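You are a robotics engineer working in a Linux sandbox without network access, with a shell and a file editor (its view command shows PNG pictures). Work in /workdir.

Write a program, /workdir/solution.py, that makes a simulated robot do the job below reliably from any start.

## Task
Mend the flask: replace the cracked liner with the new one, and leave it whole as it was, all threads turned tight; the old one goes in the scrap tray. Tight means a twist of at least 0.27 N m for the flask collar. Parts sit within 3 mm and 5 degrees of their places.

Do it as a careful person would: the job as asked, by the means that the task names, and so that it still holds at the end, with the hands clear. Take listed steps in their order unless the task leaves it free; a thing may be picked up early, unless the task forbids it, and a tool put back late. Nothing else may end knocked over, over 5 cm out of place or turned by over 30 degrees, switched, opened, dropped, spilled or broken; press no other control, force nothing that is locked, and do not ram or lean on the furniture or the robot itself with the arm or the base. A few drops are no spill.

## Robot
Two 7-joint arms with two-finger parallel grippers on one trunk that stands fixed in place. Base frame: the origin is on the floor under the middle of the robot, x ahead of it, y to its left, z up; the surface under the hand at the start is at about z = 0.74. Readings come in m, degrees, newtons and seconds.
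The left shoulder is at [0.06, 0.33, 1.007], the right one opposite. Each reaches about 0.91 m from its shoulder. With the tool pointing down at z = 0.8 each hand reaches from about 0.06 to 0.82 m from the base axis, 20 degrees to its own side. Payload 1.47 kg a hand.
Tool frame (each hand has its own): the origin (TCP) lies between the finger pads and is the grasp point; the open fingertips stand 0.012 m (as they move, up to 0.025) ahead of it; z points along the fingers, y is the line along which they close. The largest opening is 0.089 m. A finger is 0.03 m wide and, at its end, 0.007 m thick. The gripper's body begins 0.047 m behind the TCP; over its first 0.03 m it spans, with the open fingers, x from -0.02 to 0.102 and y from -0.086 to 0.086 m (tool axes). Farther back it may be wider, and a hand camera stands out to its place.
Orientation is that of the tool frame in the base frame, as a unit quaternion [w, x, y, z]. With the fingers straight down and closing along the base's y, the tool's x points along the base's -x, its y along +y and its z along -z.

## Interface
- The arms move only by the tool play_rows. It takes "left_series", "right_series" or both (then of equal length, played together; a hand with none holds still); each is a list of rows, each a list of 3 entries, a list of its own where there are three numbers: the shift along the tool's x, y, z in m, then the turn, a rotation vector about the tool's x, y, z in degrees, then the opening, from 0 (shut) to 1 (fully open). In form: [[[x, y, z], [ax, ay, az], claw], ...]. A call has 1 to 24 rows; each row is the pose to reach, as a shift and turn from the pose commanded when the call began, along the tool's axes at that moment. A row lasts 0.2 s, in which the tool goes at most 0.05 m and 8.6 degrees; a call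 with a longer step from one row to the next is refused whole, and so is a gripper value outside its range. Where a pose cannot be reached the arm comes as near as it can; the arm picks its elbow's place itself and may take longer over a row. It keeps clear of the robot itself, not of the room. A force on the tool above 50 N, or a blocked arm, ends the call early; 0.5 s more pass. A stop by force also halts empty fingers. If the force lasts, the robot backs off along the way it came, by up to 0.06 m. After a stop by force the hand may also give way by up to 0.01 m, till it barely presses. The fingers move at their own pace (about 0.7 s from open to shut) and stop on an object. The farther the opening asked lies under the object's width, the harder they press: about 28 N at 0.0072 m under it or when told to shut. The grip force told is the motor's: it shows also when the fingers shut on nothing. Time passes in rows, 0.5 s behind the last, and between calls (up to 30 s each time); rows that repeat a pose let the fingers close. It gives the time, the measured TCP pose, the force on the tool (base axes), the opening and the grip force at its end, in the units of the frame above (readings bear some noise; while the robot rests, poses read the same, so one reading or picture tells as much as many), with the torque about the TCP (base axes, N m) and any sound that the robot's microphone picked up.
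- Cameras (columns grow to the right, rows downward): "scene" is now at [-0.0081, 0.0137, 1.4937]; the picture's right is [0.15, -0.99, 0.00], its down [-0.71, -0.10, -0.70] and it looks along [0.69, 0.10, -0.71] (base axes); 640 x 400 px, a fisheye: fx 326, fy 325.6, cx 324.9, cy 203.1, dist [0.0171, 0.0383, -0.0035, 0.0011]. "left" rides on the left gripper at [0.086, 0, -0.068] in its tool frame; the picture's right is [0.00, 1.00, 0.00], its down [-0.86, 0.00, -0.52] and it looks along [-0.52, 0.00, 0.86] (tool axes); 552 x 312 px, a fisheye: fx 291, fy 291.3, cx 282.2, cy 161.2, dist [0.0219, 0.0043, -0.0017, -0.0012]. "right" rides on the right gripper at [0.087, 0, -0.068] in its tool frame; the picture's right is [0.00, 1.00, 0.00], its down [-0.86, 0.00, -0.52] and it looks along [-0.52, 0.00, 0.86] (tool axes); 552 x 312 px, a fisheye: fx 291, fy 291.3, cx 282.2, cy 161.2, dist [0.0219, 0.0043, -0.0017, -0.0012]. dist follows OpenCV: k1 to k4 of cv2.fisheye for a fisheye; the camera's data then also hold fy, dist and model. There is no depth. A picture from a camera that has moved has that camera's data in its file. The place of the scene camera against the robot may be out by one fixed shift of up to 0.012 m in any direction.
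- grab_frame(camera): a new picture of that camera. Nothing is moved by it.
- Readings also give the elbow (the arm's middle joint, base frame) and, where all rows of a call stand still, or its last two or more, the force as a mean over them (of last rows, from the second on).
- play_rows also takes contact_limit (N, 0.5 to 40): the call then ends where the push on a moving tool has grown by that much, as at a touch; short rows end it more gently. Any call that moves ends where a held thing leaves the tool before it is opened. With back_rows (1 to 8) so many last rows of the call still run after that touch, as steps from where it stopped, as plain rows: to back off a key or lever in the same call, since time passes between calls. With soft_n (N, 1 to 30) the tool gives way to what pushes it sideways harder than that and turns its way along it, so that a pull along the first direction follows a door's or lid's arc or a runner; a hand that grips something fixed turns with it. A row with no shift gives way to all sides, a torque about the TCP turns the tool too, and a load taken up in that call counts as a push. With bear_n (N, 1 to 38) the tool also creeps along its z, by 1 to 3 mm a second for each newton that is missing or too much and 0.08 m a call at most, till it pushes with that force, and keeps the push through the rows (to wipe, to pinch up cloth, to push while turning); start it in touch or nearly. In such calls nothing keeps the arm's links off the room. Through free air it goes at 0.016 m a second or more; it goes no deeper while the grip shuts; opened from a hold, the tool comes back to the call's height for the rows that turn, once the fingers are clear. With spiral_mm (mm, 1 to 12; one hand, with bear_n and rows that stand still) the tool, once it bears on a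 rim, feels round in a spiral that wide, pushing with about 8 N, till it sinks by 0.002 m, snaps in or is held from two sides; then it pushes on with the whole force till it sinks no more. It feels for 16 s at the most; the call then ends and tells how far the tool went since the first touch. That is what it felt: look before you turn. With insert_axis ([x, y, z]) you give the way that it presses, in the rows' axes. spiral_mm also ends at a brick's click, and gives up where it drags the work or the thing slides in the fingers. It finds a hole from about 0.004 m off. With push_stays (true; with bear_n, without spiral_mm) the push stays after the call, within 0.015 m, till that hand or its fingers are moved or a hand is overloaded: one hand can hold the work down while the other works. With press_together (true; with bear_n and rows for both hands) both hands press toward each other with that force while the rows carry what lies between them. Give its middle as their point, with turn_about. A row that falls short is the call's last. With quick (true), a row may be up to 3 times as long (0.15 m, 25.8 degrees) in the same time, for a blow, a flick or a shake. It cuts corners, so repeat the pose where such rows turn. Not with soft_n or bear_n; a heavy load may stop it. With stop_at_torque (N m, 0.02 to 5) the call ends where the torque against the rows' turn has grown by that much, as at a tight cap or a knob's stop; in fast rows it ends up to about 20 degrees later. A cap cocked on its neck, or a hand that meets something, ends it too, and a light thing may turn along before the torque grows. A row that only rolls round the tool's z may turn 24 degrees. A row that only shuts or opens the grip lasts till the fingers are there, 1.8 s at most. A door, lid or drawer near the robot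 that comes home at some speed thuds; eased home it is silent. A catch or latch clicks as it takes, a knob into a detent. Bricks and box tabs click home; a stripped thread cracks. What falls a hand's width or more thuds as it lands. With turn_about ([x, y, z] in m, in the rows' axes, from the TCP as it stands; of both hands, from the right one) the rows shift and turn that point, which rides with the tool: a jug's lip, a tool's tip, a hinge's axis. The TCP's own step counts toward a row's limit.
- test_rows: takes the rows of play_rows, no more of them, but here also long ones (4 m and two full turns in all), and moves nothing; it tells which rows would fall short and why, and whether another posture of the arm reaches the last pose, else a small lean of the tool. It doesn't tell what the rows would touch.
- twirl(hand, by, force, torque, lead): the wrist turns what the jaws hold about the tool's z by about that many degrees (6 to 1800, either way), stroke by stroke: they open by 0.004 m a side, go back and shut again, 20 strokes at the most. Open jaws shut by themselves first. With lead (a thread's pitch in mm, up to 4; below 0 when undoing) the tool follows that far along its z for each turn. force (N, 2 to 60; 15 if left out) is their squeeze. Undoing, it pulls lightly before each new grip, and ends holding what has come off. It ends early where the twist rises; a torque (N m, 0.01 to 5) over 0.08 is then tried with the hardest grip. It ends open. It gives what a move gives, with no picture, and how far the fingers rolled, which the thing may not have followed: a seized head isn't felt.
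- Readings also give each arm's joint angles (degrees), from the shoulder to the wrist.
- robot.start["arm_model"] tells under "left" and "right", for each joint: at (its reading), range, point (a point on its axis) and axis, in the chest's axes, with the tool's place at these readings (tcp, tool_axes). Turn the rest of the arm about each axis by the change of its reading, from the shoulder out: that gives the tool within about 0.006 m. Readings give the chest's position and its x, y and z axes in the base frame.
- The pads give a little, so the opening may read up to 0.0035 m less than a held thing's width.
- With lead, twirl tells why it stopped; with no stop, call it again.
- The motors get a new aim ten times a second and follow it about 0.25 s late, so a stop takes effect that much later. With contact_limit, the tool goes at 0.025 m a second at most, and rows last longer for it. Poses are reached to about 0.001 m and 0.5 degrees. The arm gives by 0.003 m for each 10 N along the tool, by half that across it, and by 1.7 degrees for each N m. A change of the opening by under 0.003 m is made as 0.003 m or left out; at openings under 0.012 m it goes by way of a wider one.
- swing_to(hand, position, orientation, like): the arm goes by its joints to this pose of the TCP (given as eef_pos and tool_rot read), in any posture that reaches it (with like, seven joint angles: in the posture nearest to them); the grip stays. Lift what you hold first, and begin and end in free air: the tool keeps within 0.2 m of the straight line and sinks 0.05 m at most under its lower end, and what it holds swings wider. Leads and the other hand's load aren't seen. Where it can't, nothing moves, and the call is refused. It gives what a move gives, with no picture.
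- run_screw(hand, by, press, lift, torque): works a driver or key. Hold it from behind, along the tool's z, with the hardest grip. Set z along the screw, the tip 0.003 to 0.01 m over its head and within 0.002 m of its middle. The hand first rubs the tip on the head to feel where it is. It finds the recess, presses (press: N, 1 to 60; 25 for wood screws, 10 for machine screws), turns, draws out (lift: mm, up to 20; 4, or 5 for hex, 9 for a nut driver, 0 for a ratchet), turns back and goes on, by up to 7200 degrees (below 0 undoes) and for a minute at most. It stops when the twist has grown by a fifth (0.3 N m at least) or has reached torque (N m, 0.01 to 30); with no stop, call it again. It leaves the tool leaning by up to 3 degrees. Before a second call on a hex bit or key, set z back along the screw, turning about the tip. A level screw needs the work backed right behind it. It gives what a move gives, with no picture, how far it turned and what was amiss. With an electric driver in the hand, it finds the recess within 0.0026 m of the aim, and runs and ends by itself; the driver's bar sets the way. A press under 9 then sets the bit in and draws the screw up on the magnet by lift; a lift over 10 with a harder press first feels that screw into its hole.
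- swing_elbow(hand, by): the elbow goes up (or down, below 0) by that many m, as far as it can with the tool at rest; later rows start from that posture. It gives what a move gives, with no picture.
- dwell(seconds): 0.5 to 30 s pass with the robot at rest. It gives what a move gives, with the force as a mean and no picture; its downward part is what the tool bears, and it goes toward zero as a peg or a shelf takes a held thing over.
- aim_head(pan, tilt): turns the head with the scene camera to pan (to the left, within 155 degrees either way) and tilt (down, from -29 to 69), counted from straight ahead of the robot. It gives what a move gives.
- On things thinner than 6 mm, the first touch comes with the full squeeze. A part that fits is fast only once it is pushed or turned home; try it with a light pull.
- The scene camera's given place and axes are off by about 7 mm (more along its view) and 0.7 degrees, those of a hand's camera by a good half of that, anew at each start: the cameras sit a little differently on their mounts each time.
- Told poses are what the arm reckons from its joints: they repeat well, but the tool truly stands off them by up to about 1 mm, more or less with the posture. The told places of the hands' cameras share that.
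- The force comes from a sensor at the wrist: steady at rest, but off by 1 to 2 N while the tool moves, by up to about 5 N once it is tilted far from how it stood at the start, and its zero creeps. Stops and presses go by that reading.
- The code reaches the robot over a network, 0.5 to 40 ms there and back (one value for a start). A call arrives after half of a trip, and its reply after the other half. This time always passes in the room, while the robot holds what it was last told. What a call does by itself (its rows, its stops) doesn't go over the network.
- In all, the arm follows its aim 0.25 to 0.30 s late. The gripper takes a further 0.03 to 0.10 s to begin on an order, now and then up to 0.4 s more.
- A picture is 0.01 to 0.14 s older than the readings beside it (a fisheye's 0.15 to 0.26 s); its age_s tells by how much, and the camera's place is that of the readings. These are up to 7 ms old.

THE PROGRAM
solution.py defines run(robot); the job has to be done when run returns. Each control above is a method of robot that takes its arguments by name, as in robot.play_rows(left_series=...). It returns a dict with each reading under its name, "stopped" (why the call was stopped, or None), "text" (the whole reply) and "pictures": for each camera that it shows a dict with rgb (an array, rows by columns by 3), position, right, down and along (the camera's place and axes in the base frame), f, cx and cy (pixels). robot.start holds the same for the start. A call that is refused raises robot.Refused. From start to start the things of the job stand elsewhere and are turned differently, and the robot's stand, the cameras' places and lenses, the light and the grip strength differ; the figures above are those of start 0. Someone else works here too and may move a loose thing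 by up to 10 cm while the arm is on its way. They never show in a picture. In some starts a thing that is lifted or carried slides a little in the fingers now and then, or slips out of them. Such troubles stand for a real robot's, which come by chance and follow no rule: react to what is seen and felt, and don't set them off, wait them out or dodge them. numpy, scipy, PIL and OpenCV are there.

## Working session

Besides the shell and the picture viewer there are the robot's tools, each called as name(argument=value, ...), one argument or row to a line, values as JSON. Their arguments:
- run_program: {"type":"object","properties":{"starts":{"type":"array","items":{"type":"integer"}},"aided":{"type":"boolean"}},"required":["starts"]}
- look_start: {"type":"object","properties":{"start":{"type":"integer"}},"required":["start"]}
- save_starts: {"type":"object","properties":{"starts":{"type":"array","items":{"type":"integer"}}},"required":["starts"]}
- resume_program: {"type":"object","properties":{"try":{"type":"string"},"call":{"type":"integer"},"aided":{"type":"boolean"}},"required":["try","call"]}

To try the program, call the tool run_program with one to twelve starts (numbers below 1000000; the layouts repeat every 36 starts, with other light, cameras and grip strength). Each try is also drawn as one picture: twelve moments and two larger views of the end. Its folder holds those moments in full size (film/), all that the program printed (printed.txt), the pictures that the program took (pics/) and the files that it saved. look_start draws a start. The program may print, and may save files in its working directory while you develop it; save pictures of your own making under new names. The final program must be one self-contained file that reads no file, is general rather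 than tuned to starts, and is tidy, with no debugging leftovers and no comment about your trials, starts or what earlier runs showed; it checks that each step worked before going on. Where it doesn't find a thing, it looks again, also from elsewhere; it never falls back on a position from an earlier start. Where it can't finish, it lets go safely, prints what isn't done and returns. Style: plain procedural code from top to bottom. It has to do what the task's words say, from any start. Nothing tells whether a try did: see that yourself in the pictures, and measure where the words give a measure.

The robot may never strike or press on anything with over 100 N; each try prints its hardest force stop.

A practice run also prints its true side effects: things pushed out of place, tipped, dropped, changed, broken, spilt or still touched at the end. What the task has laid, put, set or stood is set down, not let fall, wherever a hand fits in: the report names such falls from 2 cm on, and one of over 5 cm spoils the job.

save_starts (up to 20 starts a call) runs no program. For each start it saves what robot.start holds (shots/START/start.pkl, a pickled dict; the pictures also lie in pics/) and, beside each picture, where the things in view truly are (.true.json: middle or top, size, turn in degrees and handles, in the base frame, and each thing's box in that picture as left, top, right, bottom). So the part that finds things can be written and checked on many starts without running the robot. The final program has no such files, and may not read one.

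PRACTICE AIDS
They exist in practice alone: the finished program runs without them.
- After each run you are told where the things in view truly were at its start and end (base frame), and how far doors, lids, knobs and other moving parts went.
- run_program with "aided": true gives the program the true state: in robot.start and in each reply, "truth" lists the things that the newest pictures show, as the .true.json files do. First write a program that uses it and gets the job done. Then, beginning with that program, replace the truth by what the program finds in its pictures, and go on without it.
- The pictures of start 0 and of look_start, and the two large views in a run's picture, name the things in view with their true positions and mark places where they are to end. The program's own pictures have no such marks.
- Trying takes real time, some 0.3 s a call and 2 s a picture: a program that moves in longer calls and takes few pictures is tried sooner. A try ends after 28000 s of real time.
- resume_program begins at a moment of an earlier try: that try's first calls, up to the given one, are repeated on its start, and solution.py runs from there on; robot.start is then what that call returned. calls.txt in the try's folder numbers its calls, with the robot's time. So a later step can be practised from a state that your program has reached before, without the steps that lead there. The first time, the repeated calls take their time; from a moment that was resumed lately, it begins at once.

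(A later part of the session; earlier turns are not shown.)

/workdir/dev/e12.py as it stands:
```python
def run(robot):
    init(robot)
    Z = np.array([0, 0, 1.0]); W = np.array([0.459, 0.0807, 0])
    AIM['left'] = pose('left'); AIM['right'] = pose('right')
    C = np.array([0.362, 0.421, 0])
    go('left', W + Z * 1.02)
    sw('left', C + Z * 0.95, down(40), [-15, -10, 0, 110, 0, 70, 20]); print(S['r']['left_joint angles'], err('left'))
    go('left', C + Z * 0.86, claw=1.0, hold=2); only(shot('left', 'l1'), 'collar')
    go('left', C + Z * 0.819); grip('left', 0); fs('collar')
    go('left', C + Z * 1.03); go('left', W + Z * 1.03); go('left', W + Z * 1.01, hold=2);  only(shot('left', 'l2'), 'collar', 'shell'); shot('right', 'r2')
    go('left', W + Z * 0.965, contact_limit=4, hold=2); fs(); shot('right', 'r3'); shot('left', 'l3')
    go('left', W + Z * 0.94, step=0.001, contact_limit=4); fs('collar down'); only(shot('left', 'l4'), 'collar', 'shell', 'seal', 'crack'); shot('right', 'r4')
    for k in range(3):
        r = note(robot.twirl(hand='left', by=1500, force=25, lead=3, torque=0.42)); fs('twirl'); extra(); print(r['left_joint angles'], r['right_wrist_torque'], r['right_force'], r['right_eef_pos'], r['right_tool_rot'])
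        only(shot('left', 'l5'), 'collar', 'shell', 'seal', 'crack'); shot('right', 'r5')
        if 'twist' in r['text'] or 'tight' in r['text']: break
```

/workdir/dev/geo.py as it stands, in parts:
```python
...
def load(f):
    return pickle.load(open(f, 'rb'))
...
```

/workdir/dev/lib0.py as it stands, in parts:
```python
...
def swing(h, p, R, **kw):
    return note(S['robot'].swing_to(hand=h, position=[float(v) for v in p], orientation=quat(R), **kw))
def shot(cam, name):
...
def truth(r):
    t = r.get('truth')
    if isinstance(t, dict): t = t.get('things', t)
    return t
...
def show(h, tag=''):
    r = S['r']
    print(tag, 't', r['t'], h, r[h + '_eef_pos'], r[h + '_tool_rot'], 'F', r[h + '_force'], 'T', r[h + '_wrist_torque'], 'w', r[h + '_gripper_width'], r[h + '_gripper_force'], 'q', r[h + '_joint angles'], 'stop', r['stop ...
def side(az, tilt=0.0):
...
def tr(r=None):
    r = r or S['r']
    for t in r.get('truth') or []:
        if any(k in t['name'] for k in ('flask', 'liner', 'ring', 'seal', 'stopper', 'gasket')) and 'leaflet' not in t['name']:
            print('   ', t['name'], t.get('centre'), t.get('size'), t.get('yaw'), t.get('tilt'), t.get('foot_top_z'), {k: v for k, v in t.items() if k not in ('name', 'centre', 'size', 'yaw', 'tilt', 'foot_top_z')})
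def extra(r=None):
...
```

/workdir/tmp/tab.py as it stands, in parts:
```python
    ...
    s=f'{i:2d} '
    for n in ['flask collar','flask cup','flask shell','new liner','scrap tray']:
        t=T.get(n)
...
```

View /workdir/tmp/m.png

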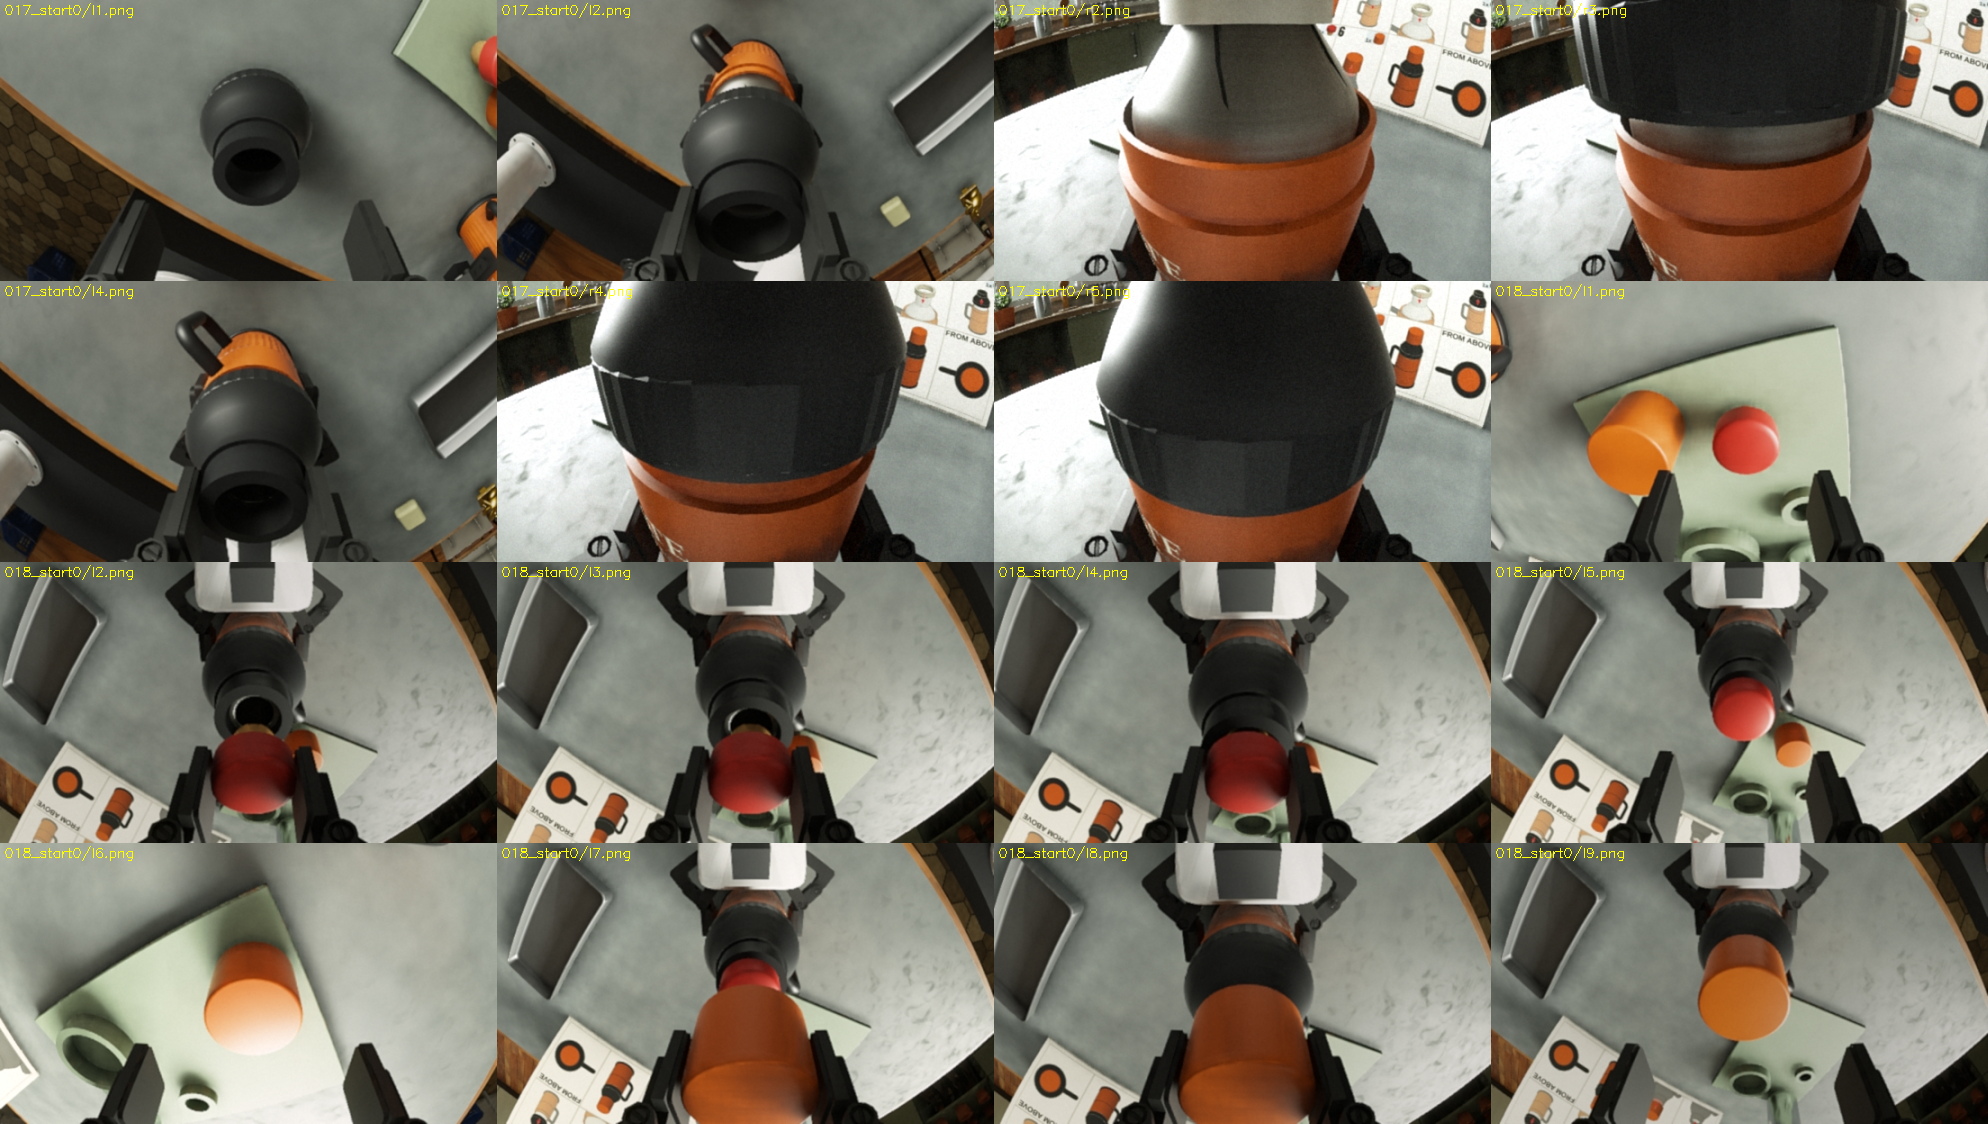

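```bash
cd /workdir
mkdir -p src && cat > src/a_head.py <<'E'
"""Mend the flask: swap its cracked liner for the new one.

The right hand holds the shell from the side at a clear work spot. The left hand takes the flask apart and builds it
up again. Parts are found by fitting their outlines, as bodies of revolution, to the edges in the pictures.
"""
from types import SimpleNamespace

import cv2
import numpy as np
from scipy import ndimage
from scipy.optimize import least_squares
from scipy.spatial.transform import Rotation

UP = np.array([0.0, 0.0, 1.0])
TABLE = 0.740
E
cat > src/b_parts.py <<'E'

# Each part as it sits in the whole flask, in mm: the profile's corners (radius, height over the flask's foot,
# 1 for a crease that shows as an edge), further circles that show, and circles on which its colour shows.
PARTS = {
    'shell': dict(profile=[(43, 0, 1), (43, 5, 1), (40, 6, 1), (40, 122, 1), (38, 122.1, 1), (38, 136, 1)],
                  circles=[(35, 136)], colour='orange', skin=[(40, 40), (40, 105)]),
    'liner': dict(profile=[(30, 8, 0), (32.7, 12, 0), (32.7, 135, 0), (16.5, 162, 0), (16.5, 187, 1)],
                  circles=[(12.5, 187)], colour=None, skin=[]),
    'seal': dict(profile=[(22.3, 158, 1), (22.3, 170, 1)],
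                 circles=[(17.3, 170)], colour='cream', skin=[(20, 170)]),
    'collar': dict(profile=[(41, 122, 1), (41, 140, 0), (39, 148, 0), (34, 160, 0), (24, 176, 1), (24, 194, 1)],
                   circles=[(16, 194)], colour='black', skin=[(36, 156), (20, 194)]),
    'stopper': dict(profile=[(11, 174, 1), (12.5, 194, 0), (20, 194.1, 1), (20, 209, 0), (17, 212, 0)],
                    circles=[], colour='red', skin=[(12, 212), (20, 203)]),
    'cup': dict(profile=[(28.3, 176, 1), (27.5, 220, 0), (25.5, 222, 0)],
                circles=[], colour='orange', skin=[(15, 222), (28, 200)]),
}
E
cat > src/c_vision.py <<'E'


# ---------------------------------------------------------------- geometry

def unit(v):
    return v / np.linalg.norm(v, axis=-1, keepdims=True)


def heading(degrees):
    return np.array([np.cos(np.radians(degrees)), np.sin(np.radians(degrees)), 0.0])


def bearing(v):
    return np.degrees(np.arctan2(v[1], v[0]))


def frame(z, x):
    """Rotation matrix with this z axis and an x axis as near as can be to the one given."""
    z = unit(np.asarray(z, float))
    x = unit(x - z * (x @ z))
    return np.column_stack([x, np.cross(z, x), z])


def turn(degrees):
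    return Rotation.from_rotvec(degrees, degrees=True).as_matrix()


def at_height(p, z):
    return np.array([p[0], p[1], z], float)


def apart(a, b):
    return np.hypot(a[0] - b[0], a[1] - b[1])


# ---------------------------------------------------------------- pictures

def develop(picture, tool=None, width=None):
    """A picture with its edge images. A hand's picture also keeps where the fingers were."""
    rgb = cv2.GaussianBlur(picture['rgb'].astype(np.float32), (0, 0), 0.9)
    gx, gy = cv2.Sobel(rgb, -1, 1, 0) / 8, cv2.Sobel(rgb, -1, 0, 1) / 8
    tensor = np.dstack([(gx * gx).sum(2), (gx * gy).sum(2), (gy * gy).sum(2)])
    energy = tensor[..., 0] + tensor[..., 2]
    noise = 6 + 6 * np.percentile(energy, 30)
    grain = np.dstack([tensor[..., 0] - tensor[..., 2], 2 * tensor[..., 1]]) / (energy + noise)[..., None]
    return SimpleNamespace(
        rgb=rgb, tensor=tensor, noise=noise, grain=grain, tool=tool, width=width,
        eye=np.array(picture['position'], float),
        axes=unit(np.array([picture['right'], picture['down'], picture['along']], float)),
        focal=np.array([picture['f'], picture['fy']]), centre=np.array([picture['cx'], picture['cy']]),
        dist=picture['dist'])


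def remounted(view, error):
    """The view with its camera shifted (m) and turned (degrees) along its own axes."""
    return SimpleNamespace(**{**vars(view), 'eye': view.eye + error[:3] @ view.axes,
                              'axes': turn(error[3:]).T @ view.axes})


def pixels(view, points):
    c = (points - view.eye) @ view.axes.T
    r = np.hypot(c[..., 0], c[..., 1]) + 1e-12
    angle = np.arctan2(r, c[..., 2])
    a2, k = angle * angle, view.dist
    scale = angle * (1 + a2 * (k[0] + a2 * (k[1] + a2 * (k[2] + a2 * k[3])))) / r
    return view.centre + view.focal * c[..., :2] * scale[..., None]


def sample(image, uv):
    flat = np.zeros((-(-uv[..., 0].size // 512) * 512, 2), np.float32)
    flat[:uv[..., 0].size] = uv.reshape(-1, 2)
    values = cv2.remap(image, flat.reshape(-1, 512, 2), None, cv2.INTER_LINEAR)
    return values.reshape(len(flat), -1)[:uv[..., 0].size].reshape(uv.shape[:-1] + (-1,))


def in_sight(view, points):
    """Which points lie in the picture and not behind the camera's own fingers."""
    uv = pixels(view, points)
    seen = ((uv > 2) & (uv < np.array(view.rgb.shape[1::-1]) - 3)).all(-1)
    if view.tool is not None:
        p, eye = (points - view.tool[0]) @ view.tool[1], (view.eye - view.tool[0]) @ view.tool[1]
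        for x in (0.016, 0.0, -0.016):
            share = (eye[0] - x) / np.maximum(eye[0] - p[..., 0], 1e-6)
            q = eye + share[..., None] * (p - eye)
            seen &= ~((share < 1.05) & (np.abs(q[..., 1]) > view.width / 2 - 0.0015) & (np.abs(q[..., 1]) < 0.08)
                      & (q[..., 2] < finger_reach(view.width) + 0.003))
    return seen


def finger_reach(width):
    """How far the fingertips stand ahead of the grasp point."""
    return np.interp(width, [0.03, 0.04, 0.055, 0.08, 0.089], [0.025, 0.024, 0.022, 0.0154, 0.012])


def is_colour(rgb, colour):
    red, green, blue = np.moveaxis(rgb, -1, 0)
    high, low = rgb.max(-1), rgb.min(-1)
    if colour == 'orange':
        return (red > 1.25 * green) & (green > 1.15 * blue) & (red > 40)
    if colour == 'red':
        return (red > 1.4 * green) & (green < 1.35 * blue + 5) & (red > 30)
    if colour == 'cream':
        return (low > 80) & (low > 0.65 * high)
    return (high < 110) & (high - low < 30)


# ---------------------------------------------------------------- outlines

def circle(radius, height, spacing=0.003):
    phi = np.linspace(0, 2 * np.pi, max(12, int(2 * np.pi * radius / spacing)), endpoint=False)
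    cos, sin = np.cos(phi), np.sin(phi)
    return np.column_stack([radius * cos, radius * sin, height + 0 * phi]), np.column_stack([-sin, cos, 0 * phi])


def hidden_by(names, points, eye):
    """Which points, given in the parts' own frame, lie behind these parts."""
    way = unit(eye - points)
    steps = np.array([1.5, 3, 5, 8, 11, 15, 20, 26, 33, 41, 50, 60, 75, 90, 110, 135, 160]) / 1000
    q = points[:, None] + steps[:, None] * way[:, None]
    hidden = np.zeros(len(points), bool)
    for name in names:
        r, h = np.array(PARTS[name]['profile'])[:, :2].T / 1000
        hidden |= (np.hypot(q[..., 0], q[..., 1]) < np.interp(q[..., 2], h, r, 0, 0) - 0.0003).any(1)
    return hidden


def outline(names, origin, axis, eye, others=()):
    """Points on the edges that these parts show from the eye, the edges' directions, and points of known colour."""
    basis = frame(axis, eye - origin + 1e-6)
    local_eye = (eye - origin) @ basis
    away, _, high = local_eye
    edges, skins = [], []
    for name in names:
        part = PARTS[name]
        corners = np.array(part['profile'])
        r, h = corners[:, 0] / 1000, corners[:, 1] / 1000
        dr, dh = np.diff(r, prepend=0, append=0), np.diff(h, prepend=h[0], append=h[-1])
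        for i in range(len(r)):
            p, t = circle(r[i], h[i])
            facing = [dh[j] * (away * t[:, 1] - r[i]) - dr[j] * (high - h[i]) > 0 for j in (i, i + 1)]
            keep = (facing[0] | facing[1]) if corners[i, 2] else (facing[0] != facing[1])
            edges.append((p[keep], t[keep]))
            cos = (r[i] + dr[i] / dh[i] * (high - h[i])) / away if i else 1
            if abs(cos) < 1:
                count = round(np.hypot(dr[i], dh[i]) / 0.003)
                back = (np.arange(count) + 0.5) / max(count, 1)
                for sin in (np.sqrt(1 - cos * cos), -np.sqrt(1 - cos * cos)):
                    step = np.array([dr[i] * cos, dr[i] * sin, dh[i]])
                    p = np.array([r[i] * cos, r[i] * sin, h[i]]) - back[:, None] * step
                    edges.append((p, np.tile(unit(step), (count, 1))))
        edges += [circle(a / 1000, b / 1000) for a, b in part['circles']]
        for a, b in part['skin']:
            p = circle(a / 1000, b / 1000, 0.008)[0]
            p = p[~hidden_by([*names, *others], p, local_eye)]
            skins.append((part['colour'], origin + p @ basis.T))
    points, tangents = (np.concatenate(v) for v in zip(*edges))
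    shown = ~hidden_by([*names, *others], points, local_eye)
    return origin + points[shown] @ basis.T, tangents[shown] @ basis.T, skins


def normals_in(view, points, tangents):
    uv = pixels(view, points)
    along = unit(pixels(view, points + 1e-4 * tangents) - uv + 1e-9)
    return uv, np.stack([-along[..., 1], along[..., 0]], -1)


def match(view, shape, shifts=np.zeros((1, 3)), blur=0.0):
    """How well an outline lies on the picture's edges and colours, from 0 to 1, at each of these shifts."""
    points, tangents, skins = shape
    moved = points + shifts[:, None]
    seen = in_sight(view, moved)
    n = normals_in(view, points, tangents)[1]
    grain = sample(blurred_grain(view, blur), pixels(view, moved))
    agreement = grain[..., 0] * (n[:, 0] ** 2 - n[:, 1] ** 2) + grain[..., 1] * 2 * n[:, 0] * n[:, 1]
    score = (agreement * seen).sum(1) / np.maximum(seen.sum(1), 0.55 * len(points))
    right, shown = np.ones(len(shifts)), np.ones(len(shifts))
    for colour, skin in skins:
        if len(skin):
            moved = skin + shifts[:, None]
            seen = in_sight(view, moved)
            right += (is_colour(sample(view.rgb, pixels(view, moved)), colour) & seen).sum(1)
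            shown += seen.sum(1)
    return score * np.minimum(1, 1.5 * right / shown)


def blurred_grain(view, blur):
    if not blur:
        return view.grain
    if getattr(view, 'blur', None) != blur:
        view.blur, view.soft_grain = blur, cv2.GaussianBlur(view.grain, (0, 0), blur)
    return view.soft_grain


def nearest_edges(view, points, tangents, reach):
    """For each outline point: the pixel of the edge that lies across it within reach, its normal and a weight."""
    uv, n = normals_in(view, points, tangents)
    offsets = np.arange(-reach - 1, reach + 1.01, 0.5)
    t = sample(view.tensor, uv[:, None] + offsets[:, None] * n[:, None])
    across = t[..., 0] * n[:, :1] ** 2 + 2 * t[..., 1] * n[:, :1] * n[:, 1:] + t[..., 2] * n[:, 1:] ** 2
    clear = np.maximum(2 * across - t[..., 0] - t[..., 2], 0) / (t[..., 0] + t[..., 2] + 2 * view.noise)
    strength = np.sqrt(np.maximum(across, 0))
    before, here, after = strength[:, :-2], strength[:, 1:-1], strength[:, 2:]
    merit = ((here > before) & (here >= after)) * clear[:, 1:-1] * here ** 0.3 * np.exp(-(offsets[1:-1] / reach) ** 2)
    best = (np.arange(len(uv)), merit.argmax(1))
    bend = np.minimum(before[best] - 2 * here[best] + after[best], -1e-6)
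    offset = offsets[1:-1][best[1]] + np.clip(0.25 * (before[best] - after[best]) / bend, -0.5, 0.5)
    weight = clear[:, 1:-1][best] * (merit[best] > 0) * in_sight(view, points)
    return uv + offset[:, None] * n, n, weight


def fit(scene, spread, reaches=(6, 4, 2.5, 2)):
    """Adjusts parameters, which start at zero and are expected within spread, till the outlines lie on edges.

    scene(parameters) gives a list of (view, part names, origin, axis, names of parts that may hide them).
    """
    spread = np.array(spread, float)
    x = np.zeros(len(spread))
    for reach in reaches:
        found = []
        for view, names, origin, axis, others in scene(x * spread):
            points, tangents, _ = outline(names, origin, axis, view.eye, others)
            local = (points - origin) @ frame(axis, view.eye - origin + 1e-6)
            found.append((local, *nearest_edges(view, points, tangents, reach)))

        def misses(x):
            out = [x]
            for (view, _, origin, axis, _), (local, uv, n, weight) in zip(scene(x * spread), found):
                points = origin + local @ frame(axis, view.eye - origin + 1e-6).T
                miss = ((pixels(view, points) - uv) * n).sum(1) / (0.25 * reach)
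                out.append(np.sign(miss) * np.sqrt(weight * np.log1p(miss * miss)))
            return np.concatenate(out)

        x = least_squares(misses, x, method='lm', max_nfev=12 * (len(x) + 1)).x
    return x * spread
E
cat > dev/off.py <<'E'
# offline harness
import pickle, glob, sys
for f in ('a_head', 'b_parts', 'c_vision'): exec(open('/workdir/src/%s.py' % f).read())
np.set_printoptions(precision=4, suppress=True, linewidth=200)
TN = {'shell': 'flask shell', 'collar': 'flask collar', 'cup': 'flask cup', 'stopper': 'stopper', 'seal': 'neck seal', 'old': 'cracked liner', 'new': 'new liner'}
def toolpose(r, h):
    w, x, y, z = r[h + '_tool_rot']
    return np.array(r[h + '_eef_pos'], float), Rotation.from_quat([x, y, z, w]).as_matrix()
def loadv(f, cam=None):
    d = pickle.load(open(f, 'rb')); pic = d['pic']; r = d['r']
    if cam is None:
        cam = d.get('cam') or ('scene' if pic['rgb'].shape[0] == 400 else min(('left', 'right'), key=lambda h: np.linalg.norm(np.array(r[h + '_eef_pos']) - pic['position'] + toolpose(r, h)[1] @ [0.086, 0, -0.068])))
    v = develop(pic) if cam == 'scene' else develop(pic, toolpose(r, cam), r[cam + '_gripper_width'])
    v.cam = cam; v.raw = pic['rgb']; v.truth = {}; v.file = f; v.r = r; v.extra = d
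    for t in d.get('truth') or []: v.truth.setdefault(t['name'], {}).update(t)
    return v
def true_origin(v, key):
    t = v.truth.get(TN[key])
    if t is None or 'centre' not in t: return None
    name = 'liner' if key in ('old', 'new') else key
    pr = np.array(PARTS[name]['profile'])
    c = np.array(t['centre'], float)
    if key == 'shell': c = c + 0.022 * heading(t['yaw'])
    zc = (t['centre'][2] + t['foot_top_z'][0] + t['foot_top_z'][1]) / 3
    return at_height(c, zc - (pr[0, 1] + pr[-1, 1]) / 2000)
def draw(v, shapes, sc=3, crop=True, pad=25):
    im = cv2.resize(v.raw[:, :, ::-1], None, fx=sc, fy=sc, interpolation=cv2.INTER_CUBIC)
    al = []
    for s in shapes:
        uv = pixels(v, s[0]); ok = in_sight(v, s[0]); al.append(uv[ok])
        for (a, b), o in zip(uv, ok):
            cv2.circle(im, (int((a + 0.5) * sc), int((b + 0.5) * sc)), 1, (0, 255, 0) if o else (255, 0, 255), -1)
    if crop and len(np.concatenate(al)):
        al = np.concatenate(al); lo = np.maximum(al.min(0) - pad, 0) * sc; hi = (al.max(0) + pad) * sc
        im = im[int(lo[1]):int(hi[1]), int(lo[0]):int(hi[0])]
    return im
def sheet(ims, out='/workdir/tmp/m.png', width=1900):
    rows, row, w = [], [], 0
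    for i in ims:
        if w + i.shape[1] > width and row: rows.append(row); row, w = [], 0
        row.append(i); w += i.shape[1]
    rows.append(row)
    H = sum(max(i.shape[0] for i in r) for r in rows); W = np.zeros((H, max(sum(i.shape[1] for i in r) for r in rows), 3), np.uint8); y = 0
    for r in rows:
        x = 0
        for i in r: W[y:y + i.shape[0], x:x + i.shape[1]] = i; x += i.shape[1]
        y += max(i.shape[0] for i in r)
    cv2.imwrite(out, W)
def label(im, s):
    im = np.ascontiguousarray(im); cv2.putText(im, s, (3, 13), 0, 0.45, (0, 255, 255), 1); return im
E
cat > tmp/t1.py <<'E'
exec(open('/workdir/dev/off.py').read())
import time
items = [('018_start0/l6', 'cup'), ('018_start0/l9', 'cup'), ('018_start0/l7', 'cup'), ('018_start0/l1', 'stopper'), ('018_start0/l2', 'stopper'), ('017_start0/l1', 'collar'), ('017_start0/l2', 'collar'), ('016_start0/l0', 'collar'),
 ('016_start0/l1', 'seal'), ('016_start0/l2', 'seal'), ('015_start0/l2', 'old'), ('015_start0/l2', 'shell'), ('016_start0/l3', 'shell')]
vs = [(loadv('/workdir/runs/%s.pkl' % f), k) for f, k in items]
def scene(p):
    return [(remounted(v, p), ['liner' if k == 'old' else k], true_origin(v, k), UP, {'old': ['shell'], 'shell': ['liner']}.get(k, [])) for v, k in vs]
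t = time.time()
e = fit(scene, [0.004] * 3 + [0.5] * 3, (14, 10, 6, 4, 2.5)); print(e, time.time() - t)
sheet([draw(v, [outline(n, o, a, v.eye, ot)], 2.5) for v, n, o, a, ot in scene(e)])
E
python3 tmp/t1.py
```

```text
[ 0.0008 -0.0041 -0.0014 -0.2213 -0.0761 -0.312 ] 0.6092085838317871
```

View /workdir/tmp/m.png

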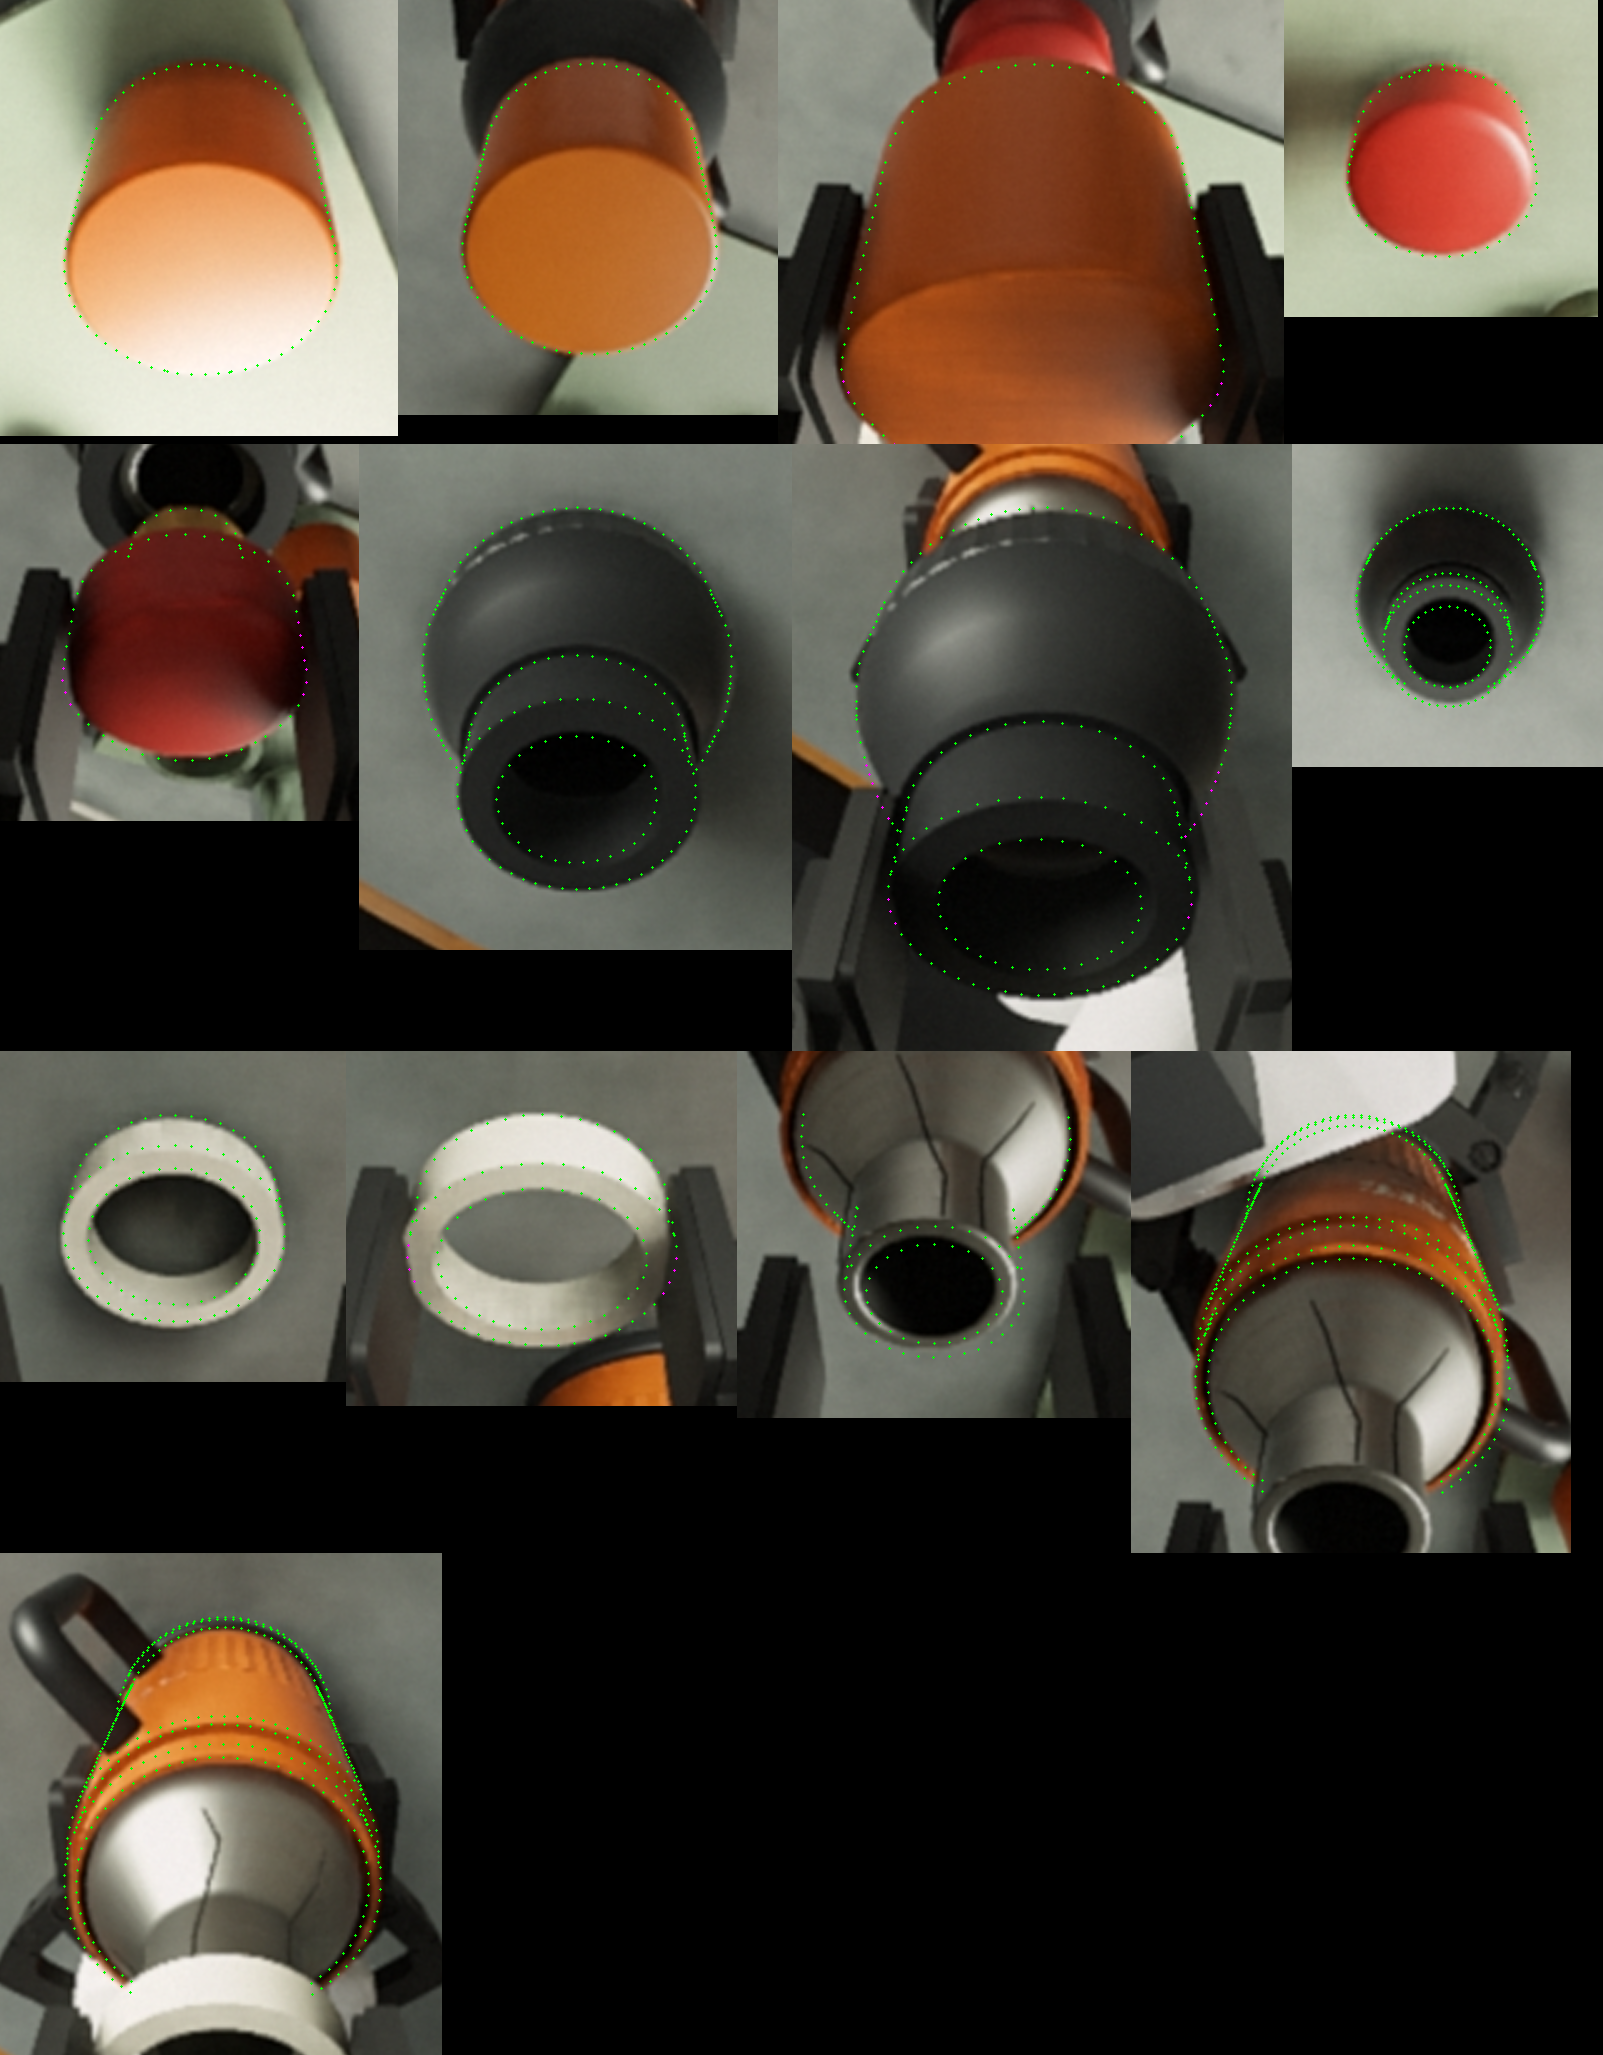

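```bash
cd /workdir && cat > src/d_find.py <<'E'


# ---------------------------------------------------------------- finding things

def settle(view, names, origin, others=(), reaches=(5, 3, 2)):
    """The place of upright parts, refined from a close guess, and how well they match there."""
    shift = fit(lambda s: [(view, names, origin + [*s, 0], UP, others)], [0.02, 0.02], reaches)
    origin = origin + [*shift, 0]
    return origin, match(view, outline(names, origin, UP, view.eye, others))[0]


def search(view, names, middle, radius):
    """The best places for upright parts within radius of middle, as (origin, match), the best first."""
    distance = np.linalg.norm(view.eye - middle - UP * np.mean([PARTS[n]['profile'][-1][1] for n in names]) / 1000)
    step = 2.5 * distance / view.focal[0]
    cell = step * (np.mgrid[:13, :13, :1].reshape(3, -1).T - [6, 6, 0])
    count = int(np.ceil(radius / (13 * step) - 0.5))
    found = []
    for tile in 13 * step * np.mgrid[-count:count + 1, -count:count + 1, :1].reshape(3, -1).T:
        if np.linalg.norm(tile) < radius + 9 * step:
            scores = match(view, outline(names, middle + tile, UP, view.eye), cell, 1.5)
            found.append((scores.max(), middle + tile + cell[scores.argmax()]))
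    found.sort(key=lambda f: -f[0])
    return sorted((settle(view, names, origin) for _, origin in found[:5]), key=lambda f: -f[1])


def handle_bearing(sightings):
    """The direction in which the handle points, from (view, flask origin) pairs."""
    path = np.array([(0.046, 0.028), (0.074, 0.028), (0.081, 0.036), (0.081, 0.099), (0.074, 0.107), (0.046, 0.107)])
    bearings = np.arange(0, 360, 3)
    scores = np.zeros(len(bearings))
    for view, origin in sightings:
        for i, degrees in enumerate(bearings):
            corners = path[:, :1] * heading(degrees) + path[:, 1:] * UP
            bars = [np.linspace(corners[k], corners[k + 1], n) for k, n in ((0, 6), (2, 14), (4, 6))]
            line, along = np.concatenate(bars), np.concatenate([np.tile(unit(b[1] - b[0]), (len(b), 1)) for b in bars])
            shown = ~hidden_by(WHOLE, line, view.eye - origin)
            line, along = origin + line[shown], along[shown]
            if len(line):
                side = 0.006 * unit(np.cross(along, view.eye - line))
                shape = np.concatenate([line + side, line - side]), np.tile(along, (2, 1)), [('black', line)]
                scores[i] += shown.mean() * match(view, shape, blur=1.0)[0]
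    return bearings[ndimage.gaussian_filter1d(scores, 1, mode='wrap').argmax()]


def ground_grid(z):
    """Points of the level plane in front of the robot, a map cell apart."""
    x, y = np.mgrid[0.1:1.05:CELL, -0.6:0.9:CELL]
    return np.dstack([x, y, z + 0 * x])


def find_tray(view, near=None):
    """The middle of the tray, the bearing of its long side and how well it matches."""
    grid = ground_grid(TRAY_RIM)
    seen = in_sight(view, grid)
    rgb = sample(view.rgb, pixels(view, grid))
    gx, gy = cv2.Sobel(rgb, -1, 0, 1) / 8, cv2.Sobel(rgb, -1, 1, 0) / 8
    xx, xy, yy = (gx * gx).sum(2), (gx * gy).sum(2), (gy * gy).sum(2)
    grain = [(g * seen / (xx + yy + 4 * view.noise)).astype(np.float32) for g in (xx - yy, 2 * xy)]
    dark = (is_colour(rgb, 'black') & seen).astype(np.float32)
    u, v = np.mgrid[-36:37, -36:37] * CELL
    best = None, None, -1
    for degrees in range(-90, 90, 3):
        cos, sin = heading(degrees)[:2]
        a, b = np.abs(u * cos + v * sin) - TRAY[0], np.abs(v * cos - u * sin) - TRAY[1]
        ends, sides = [np.exp(-((c + 0.003) / 0.005) ** 2) * (d < -0.01) for c, d in ((a, b), (b, a))]
        inside = (np.maximum(a, b) < -0.025) * 1.0
        along = grain[0] * (cos * cos - sin * sin) + grain[1] * 2 * cos * sin
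        score = (0.4 * cv2.filter2D(along, -1, ends / ends.sum()) - 0.6 * cv2.filter2D(along, -1, sides / sides.sum()))
        score = score * (0.5 + 0.5 * cv2.filter2D(dark, -1, inside / inside.sum()))
        if near is not None:
            score = score * (np.linalg.norm((grid - near)[..., :2], axis=-1) < 0.15)
        if score.max() > best[2]:
            best = grid[np.unravel_index(score.argmax(), score.shape)], degrees, score.max()
    return best


def bare_table(view, near):
    """The map cells that this picture shows as bare table: the largest plain patch around a point on it."""
    grid = ground_grid(TABLE)
    uv = pixels(view, grid)
    soft = cv2.GaussianBlur(np.log(view.rgb + 10), (0, 0), 1.0)
    slope = np.sqrt((cv2.Sobel(soft, -1, 1, 0) ** 2 + cv2.Sobel(soft, -1, 0, 1) ** 2).mean(2)) / 8
    plain = (sample(cv2.dilate(slope, np.ones((2, 2))), uv)[..., 0] < 0.022) & in_sight(view, grid)
    patches = ndimage.label(ndimage.binary_opening(plain, iterations=2))[0]
    around = patches[np.linalg.norm((grid - near)[..., :2], axis=-1) < 0.25]
    return patches == np.bincount(around[around > 0], minlength=2).argmax()
E
cat >> src/a_head.py <<'E'
TRAY, TRAY_RIM = (0.125, 0.06), 0.768     # half length and width, height of the rim
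CELL = 0.004
E
cat >> src/b_parts.py <<'E'
WHOLE = ['shell', 'collar', 'cup']
E
sed -i "s/'c_vision'):/'c_vision', 'd_find'):/" dev/off.py
cat > tmp/t2.py <<'E'
exec(open('/workdir/dev/off.py').read())
import time
ims = []
for d in sorted(glob.glob('/workdir/runs/01[34]_start*')):
    s, l, r = [loadv(d + '/%s1.pkl' % k) for k in 'slr']
    t = time.time()
    f = search(s, WHOLE, np.array([0.6, 0.05, TABLE]), 0.45); t1 = time.time() - t
    tf = true_origin(s, 'cup'); tl = true_origin(l, 'new')
    if tl is None: tl = true_origin(s, 'new')
    n = search(l, ['liner'], np.array([0.65, 0.4, TABLE + 0.001]), 0.3); t2 = time.time() - t
    ns = search(s, ['liner'], np.array([0.65, 0.4, TABLE + 0.001]), 0.35)
    fr = search(r, WHOLE, f[0][0], 0.12)
    hb = handle_bearing([(s, f[0][0]), (r, fr[0][0])]); t3 = time.time()
    tr = find_tray(s); tt = s.truth['scrap tray']; t3 = time.time() - t3
    def oth(f): return max([b for a, b in f if apart(a, f[0][0]) > 0.02] or [0])
    print(d[-2:], 'flask %3.0f %.2f/%.2f r %3.0f %.2f/%.2f' % (apart(f[0][0], tf) * 1000, f[0][1], oth(f), apart(fr[0][0], tf) * 1000, fr[0][1], oth(fr)),
          'liner l %3.0f %.2f/%.2f s %3.0f %.2f/%.2f' % (apart(n[0][0], tl) * 1000, n[0][1], oth(n), apart(ns[0][0], tl) * 1000, ns[0][1], oth(ns)),
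          'handle', hb, (s.truth['flask shell']['yaw'] + 180) % 360, 'tray %3.0f %d %d %.2f' % (apart(tr[0], tt['centre']) * 1000, tr[1], (tt['yaw'] + 180) % 180 - 90, tr[2]), 't %.1f %.1f %.1f' % (t1, t2 - t1, t3))
    a, b = bare_table(s, f[0][0]), bare_table(l, np.array([0.45, 0.4, TABLE]))
    g = ground_grid(TABLE); im = sample(s.rgb, pixels(s, g)) * 0.6; im[..., 0] += a * 100; im[..., 2] += b * 100
    ims.append(label(im[::-1, ::-1, ::-1].clip(0, 255).astype(np.uint8), d[-2:]))
sheet(ims)
E
python3 tmp/t2.py
```

```text
Traceback (most recent call last):
  File "/workdir/tmp/t2.py", line 18, in <module>
    'handle', hb, (s.truth['flask shell']['yaw'] + 180) % 360, 'tray %3.0f %d %d %.2f' % (apart(tr[0], tt['centre']) * 1000, tr[1], (tt['yaw'] + 180) % 180 - 90, tr[2]), 't %.1f %.1f %.1f' % (t1, t2 - t1, t3))
                                                                                                       ~~^^^^^^^^^^
KeyError: 'centre'
```

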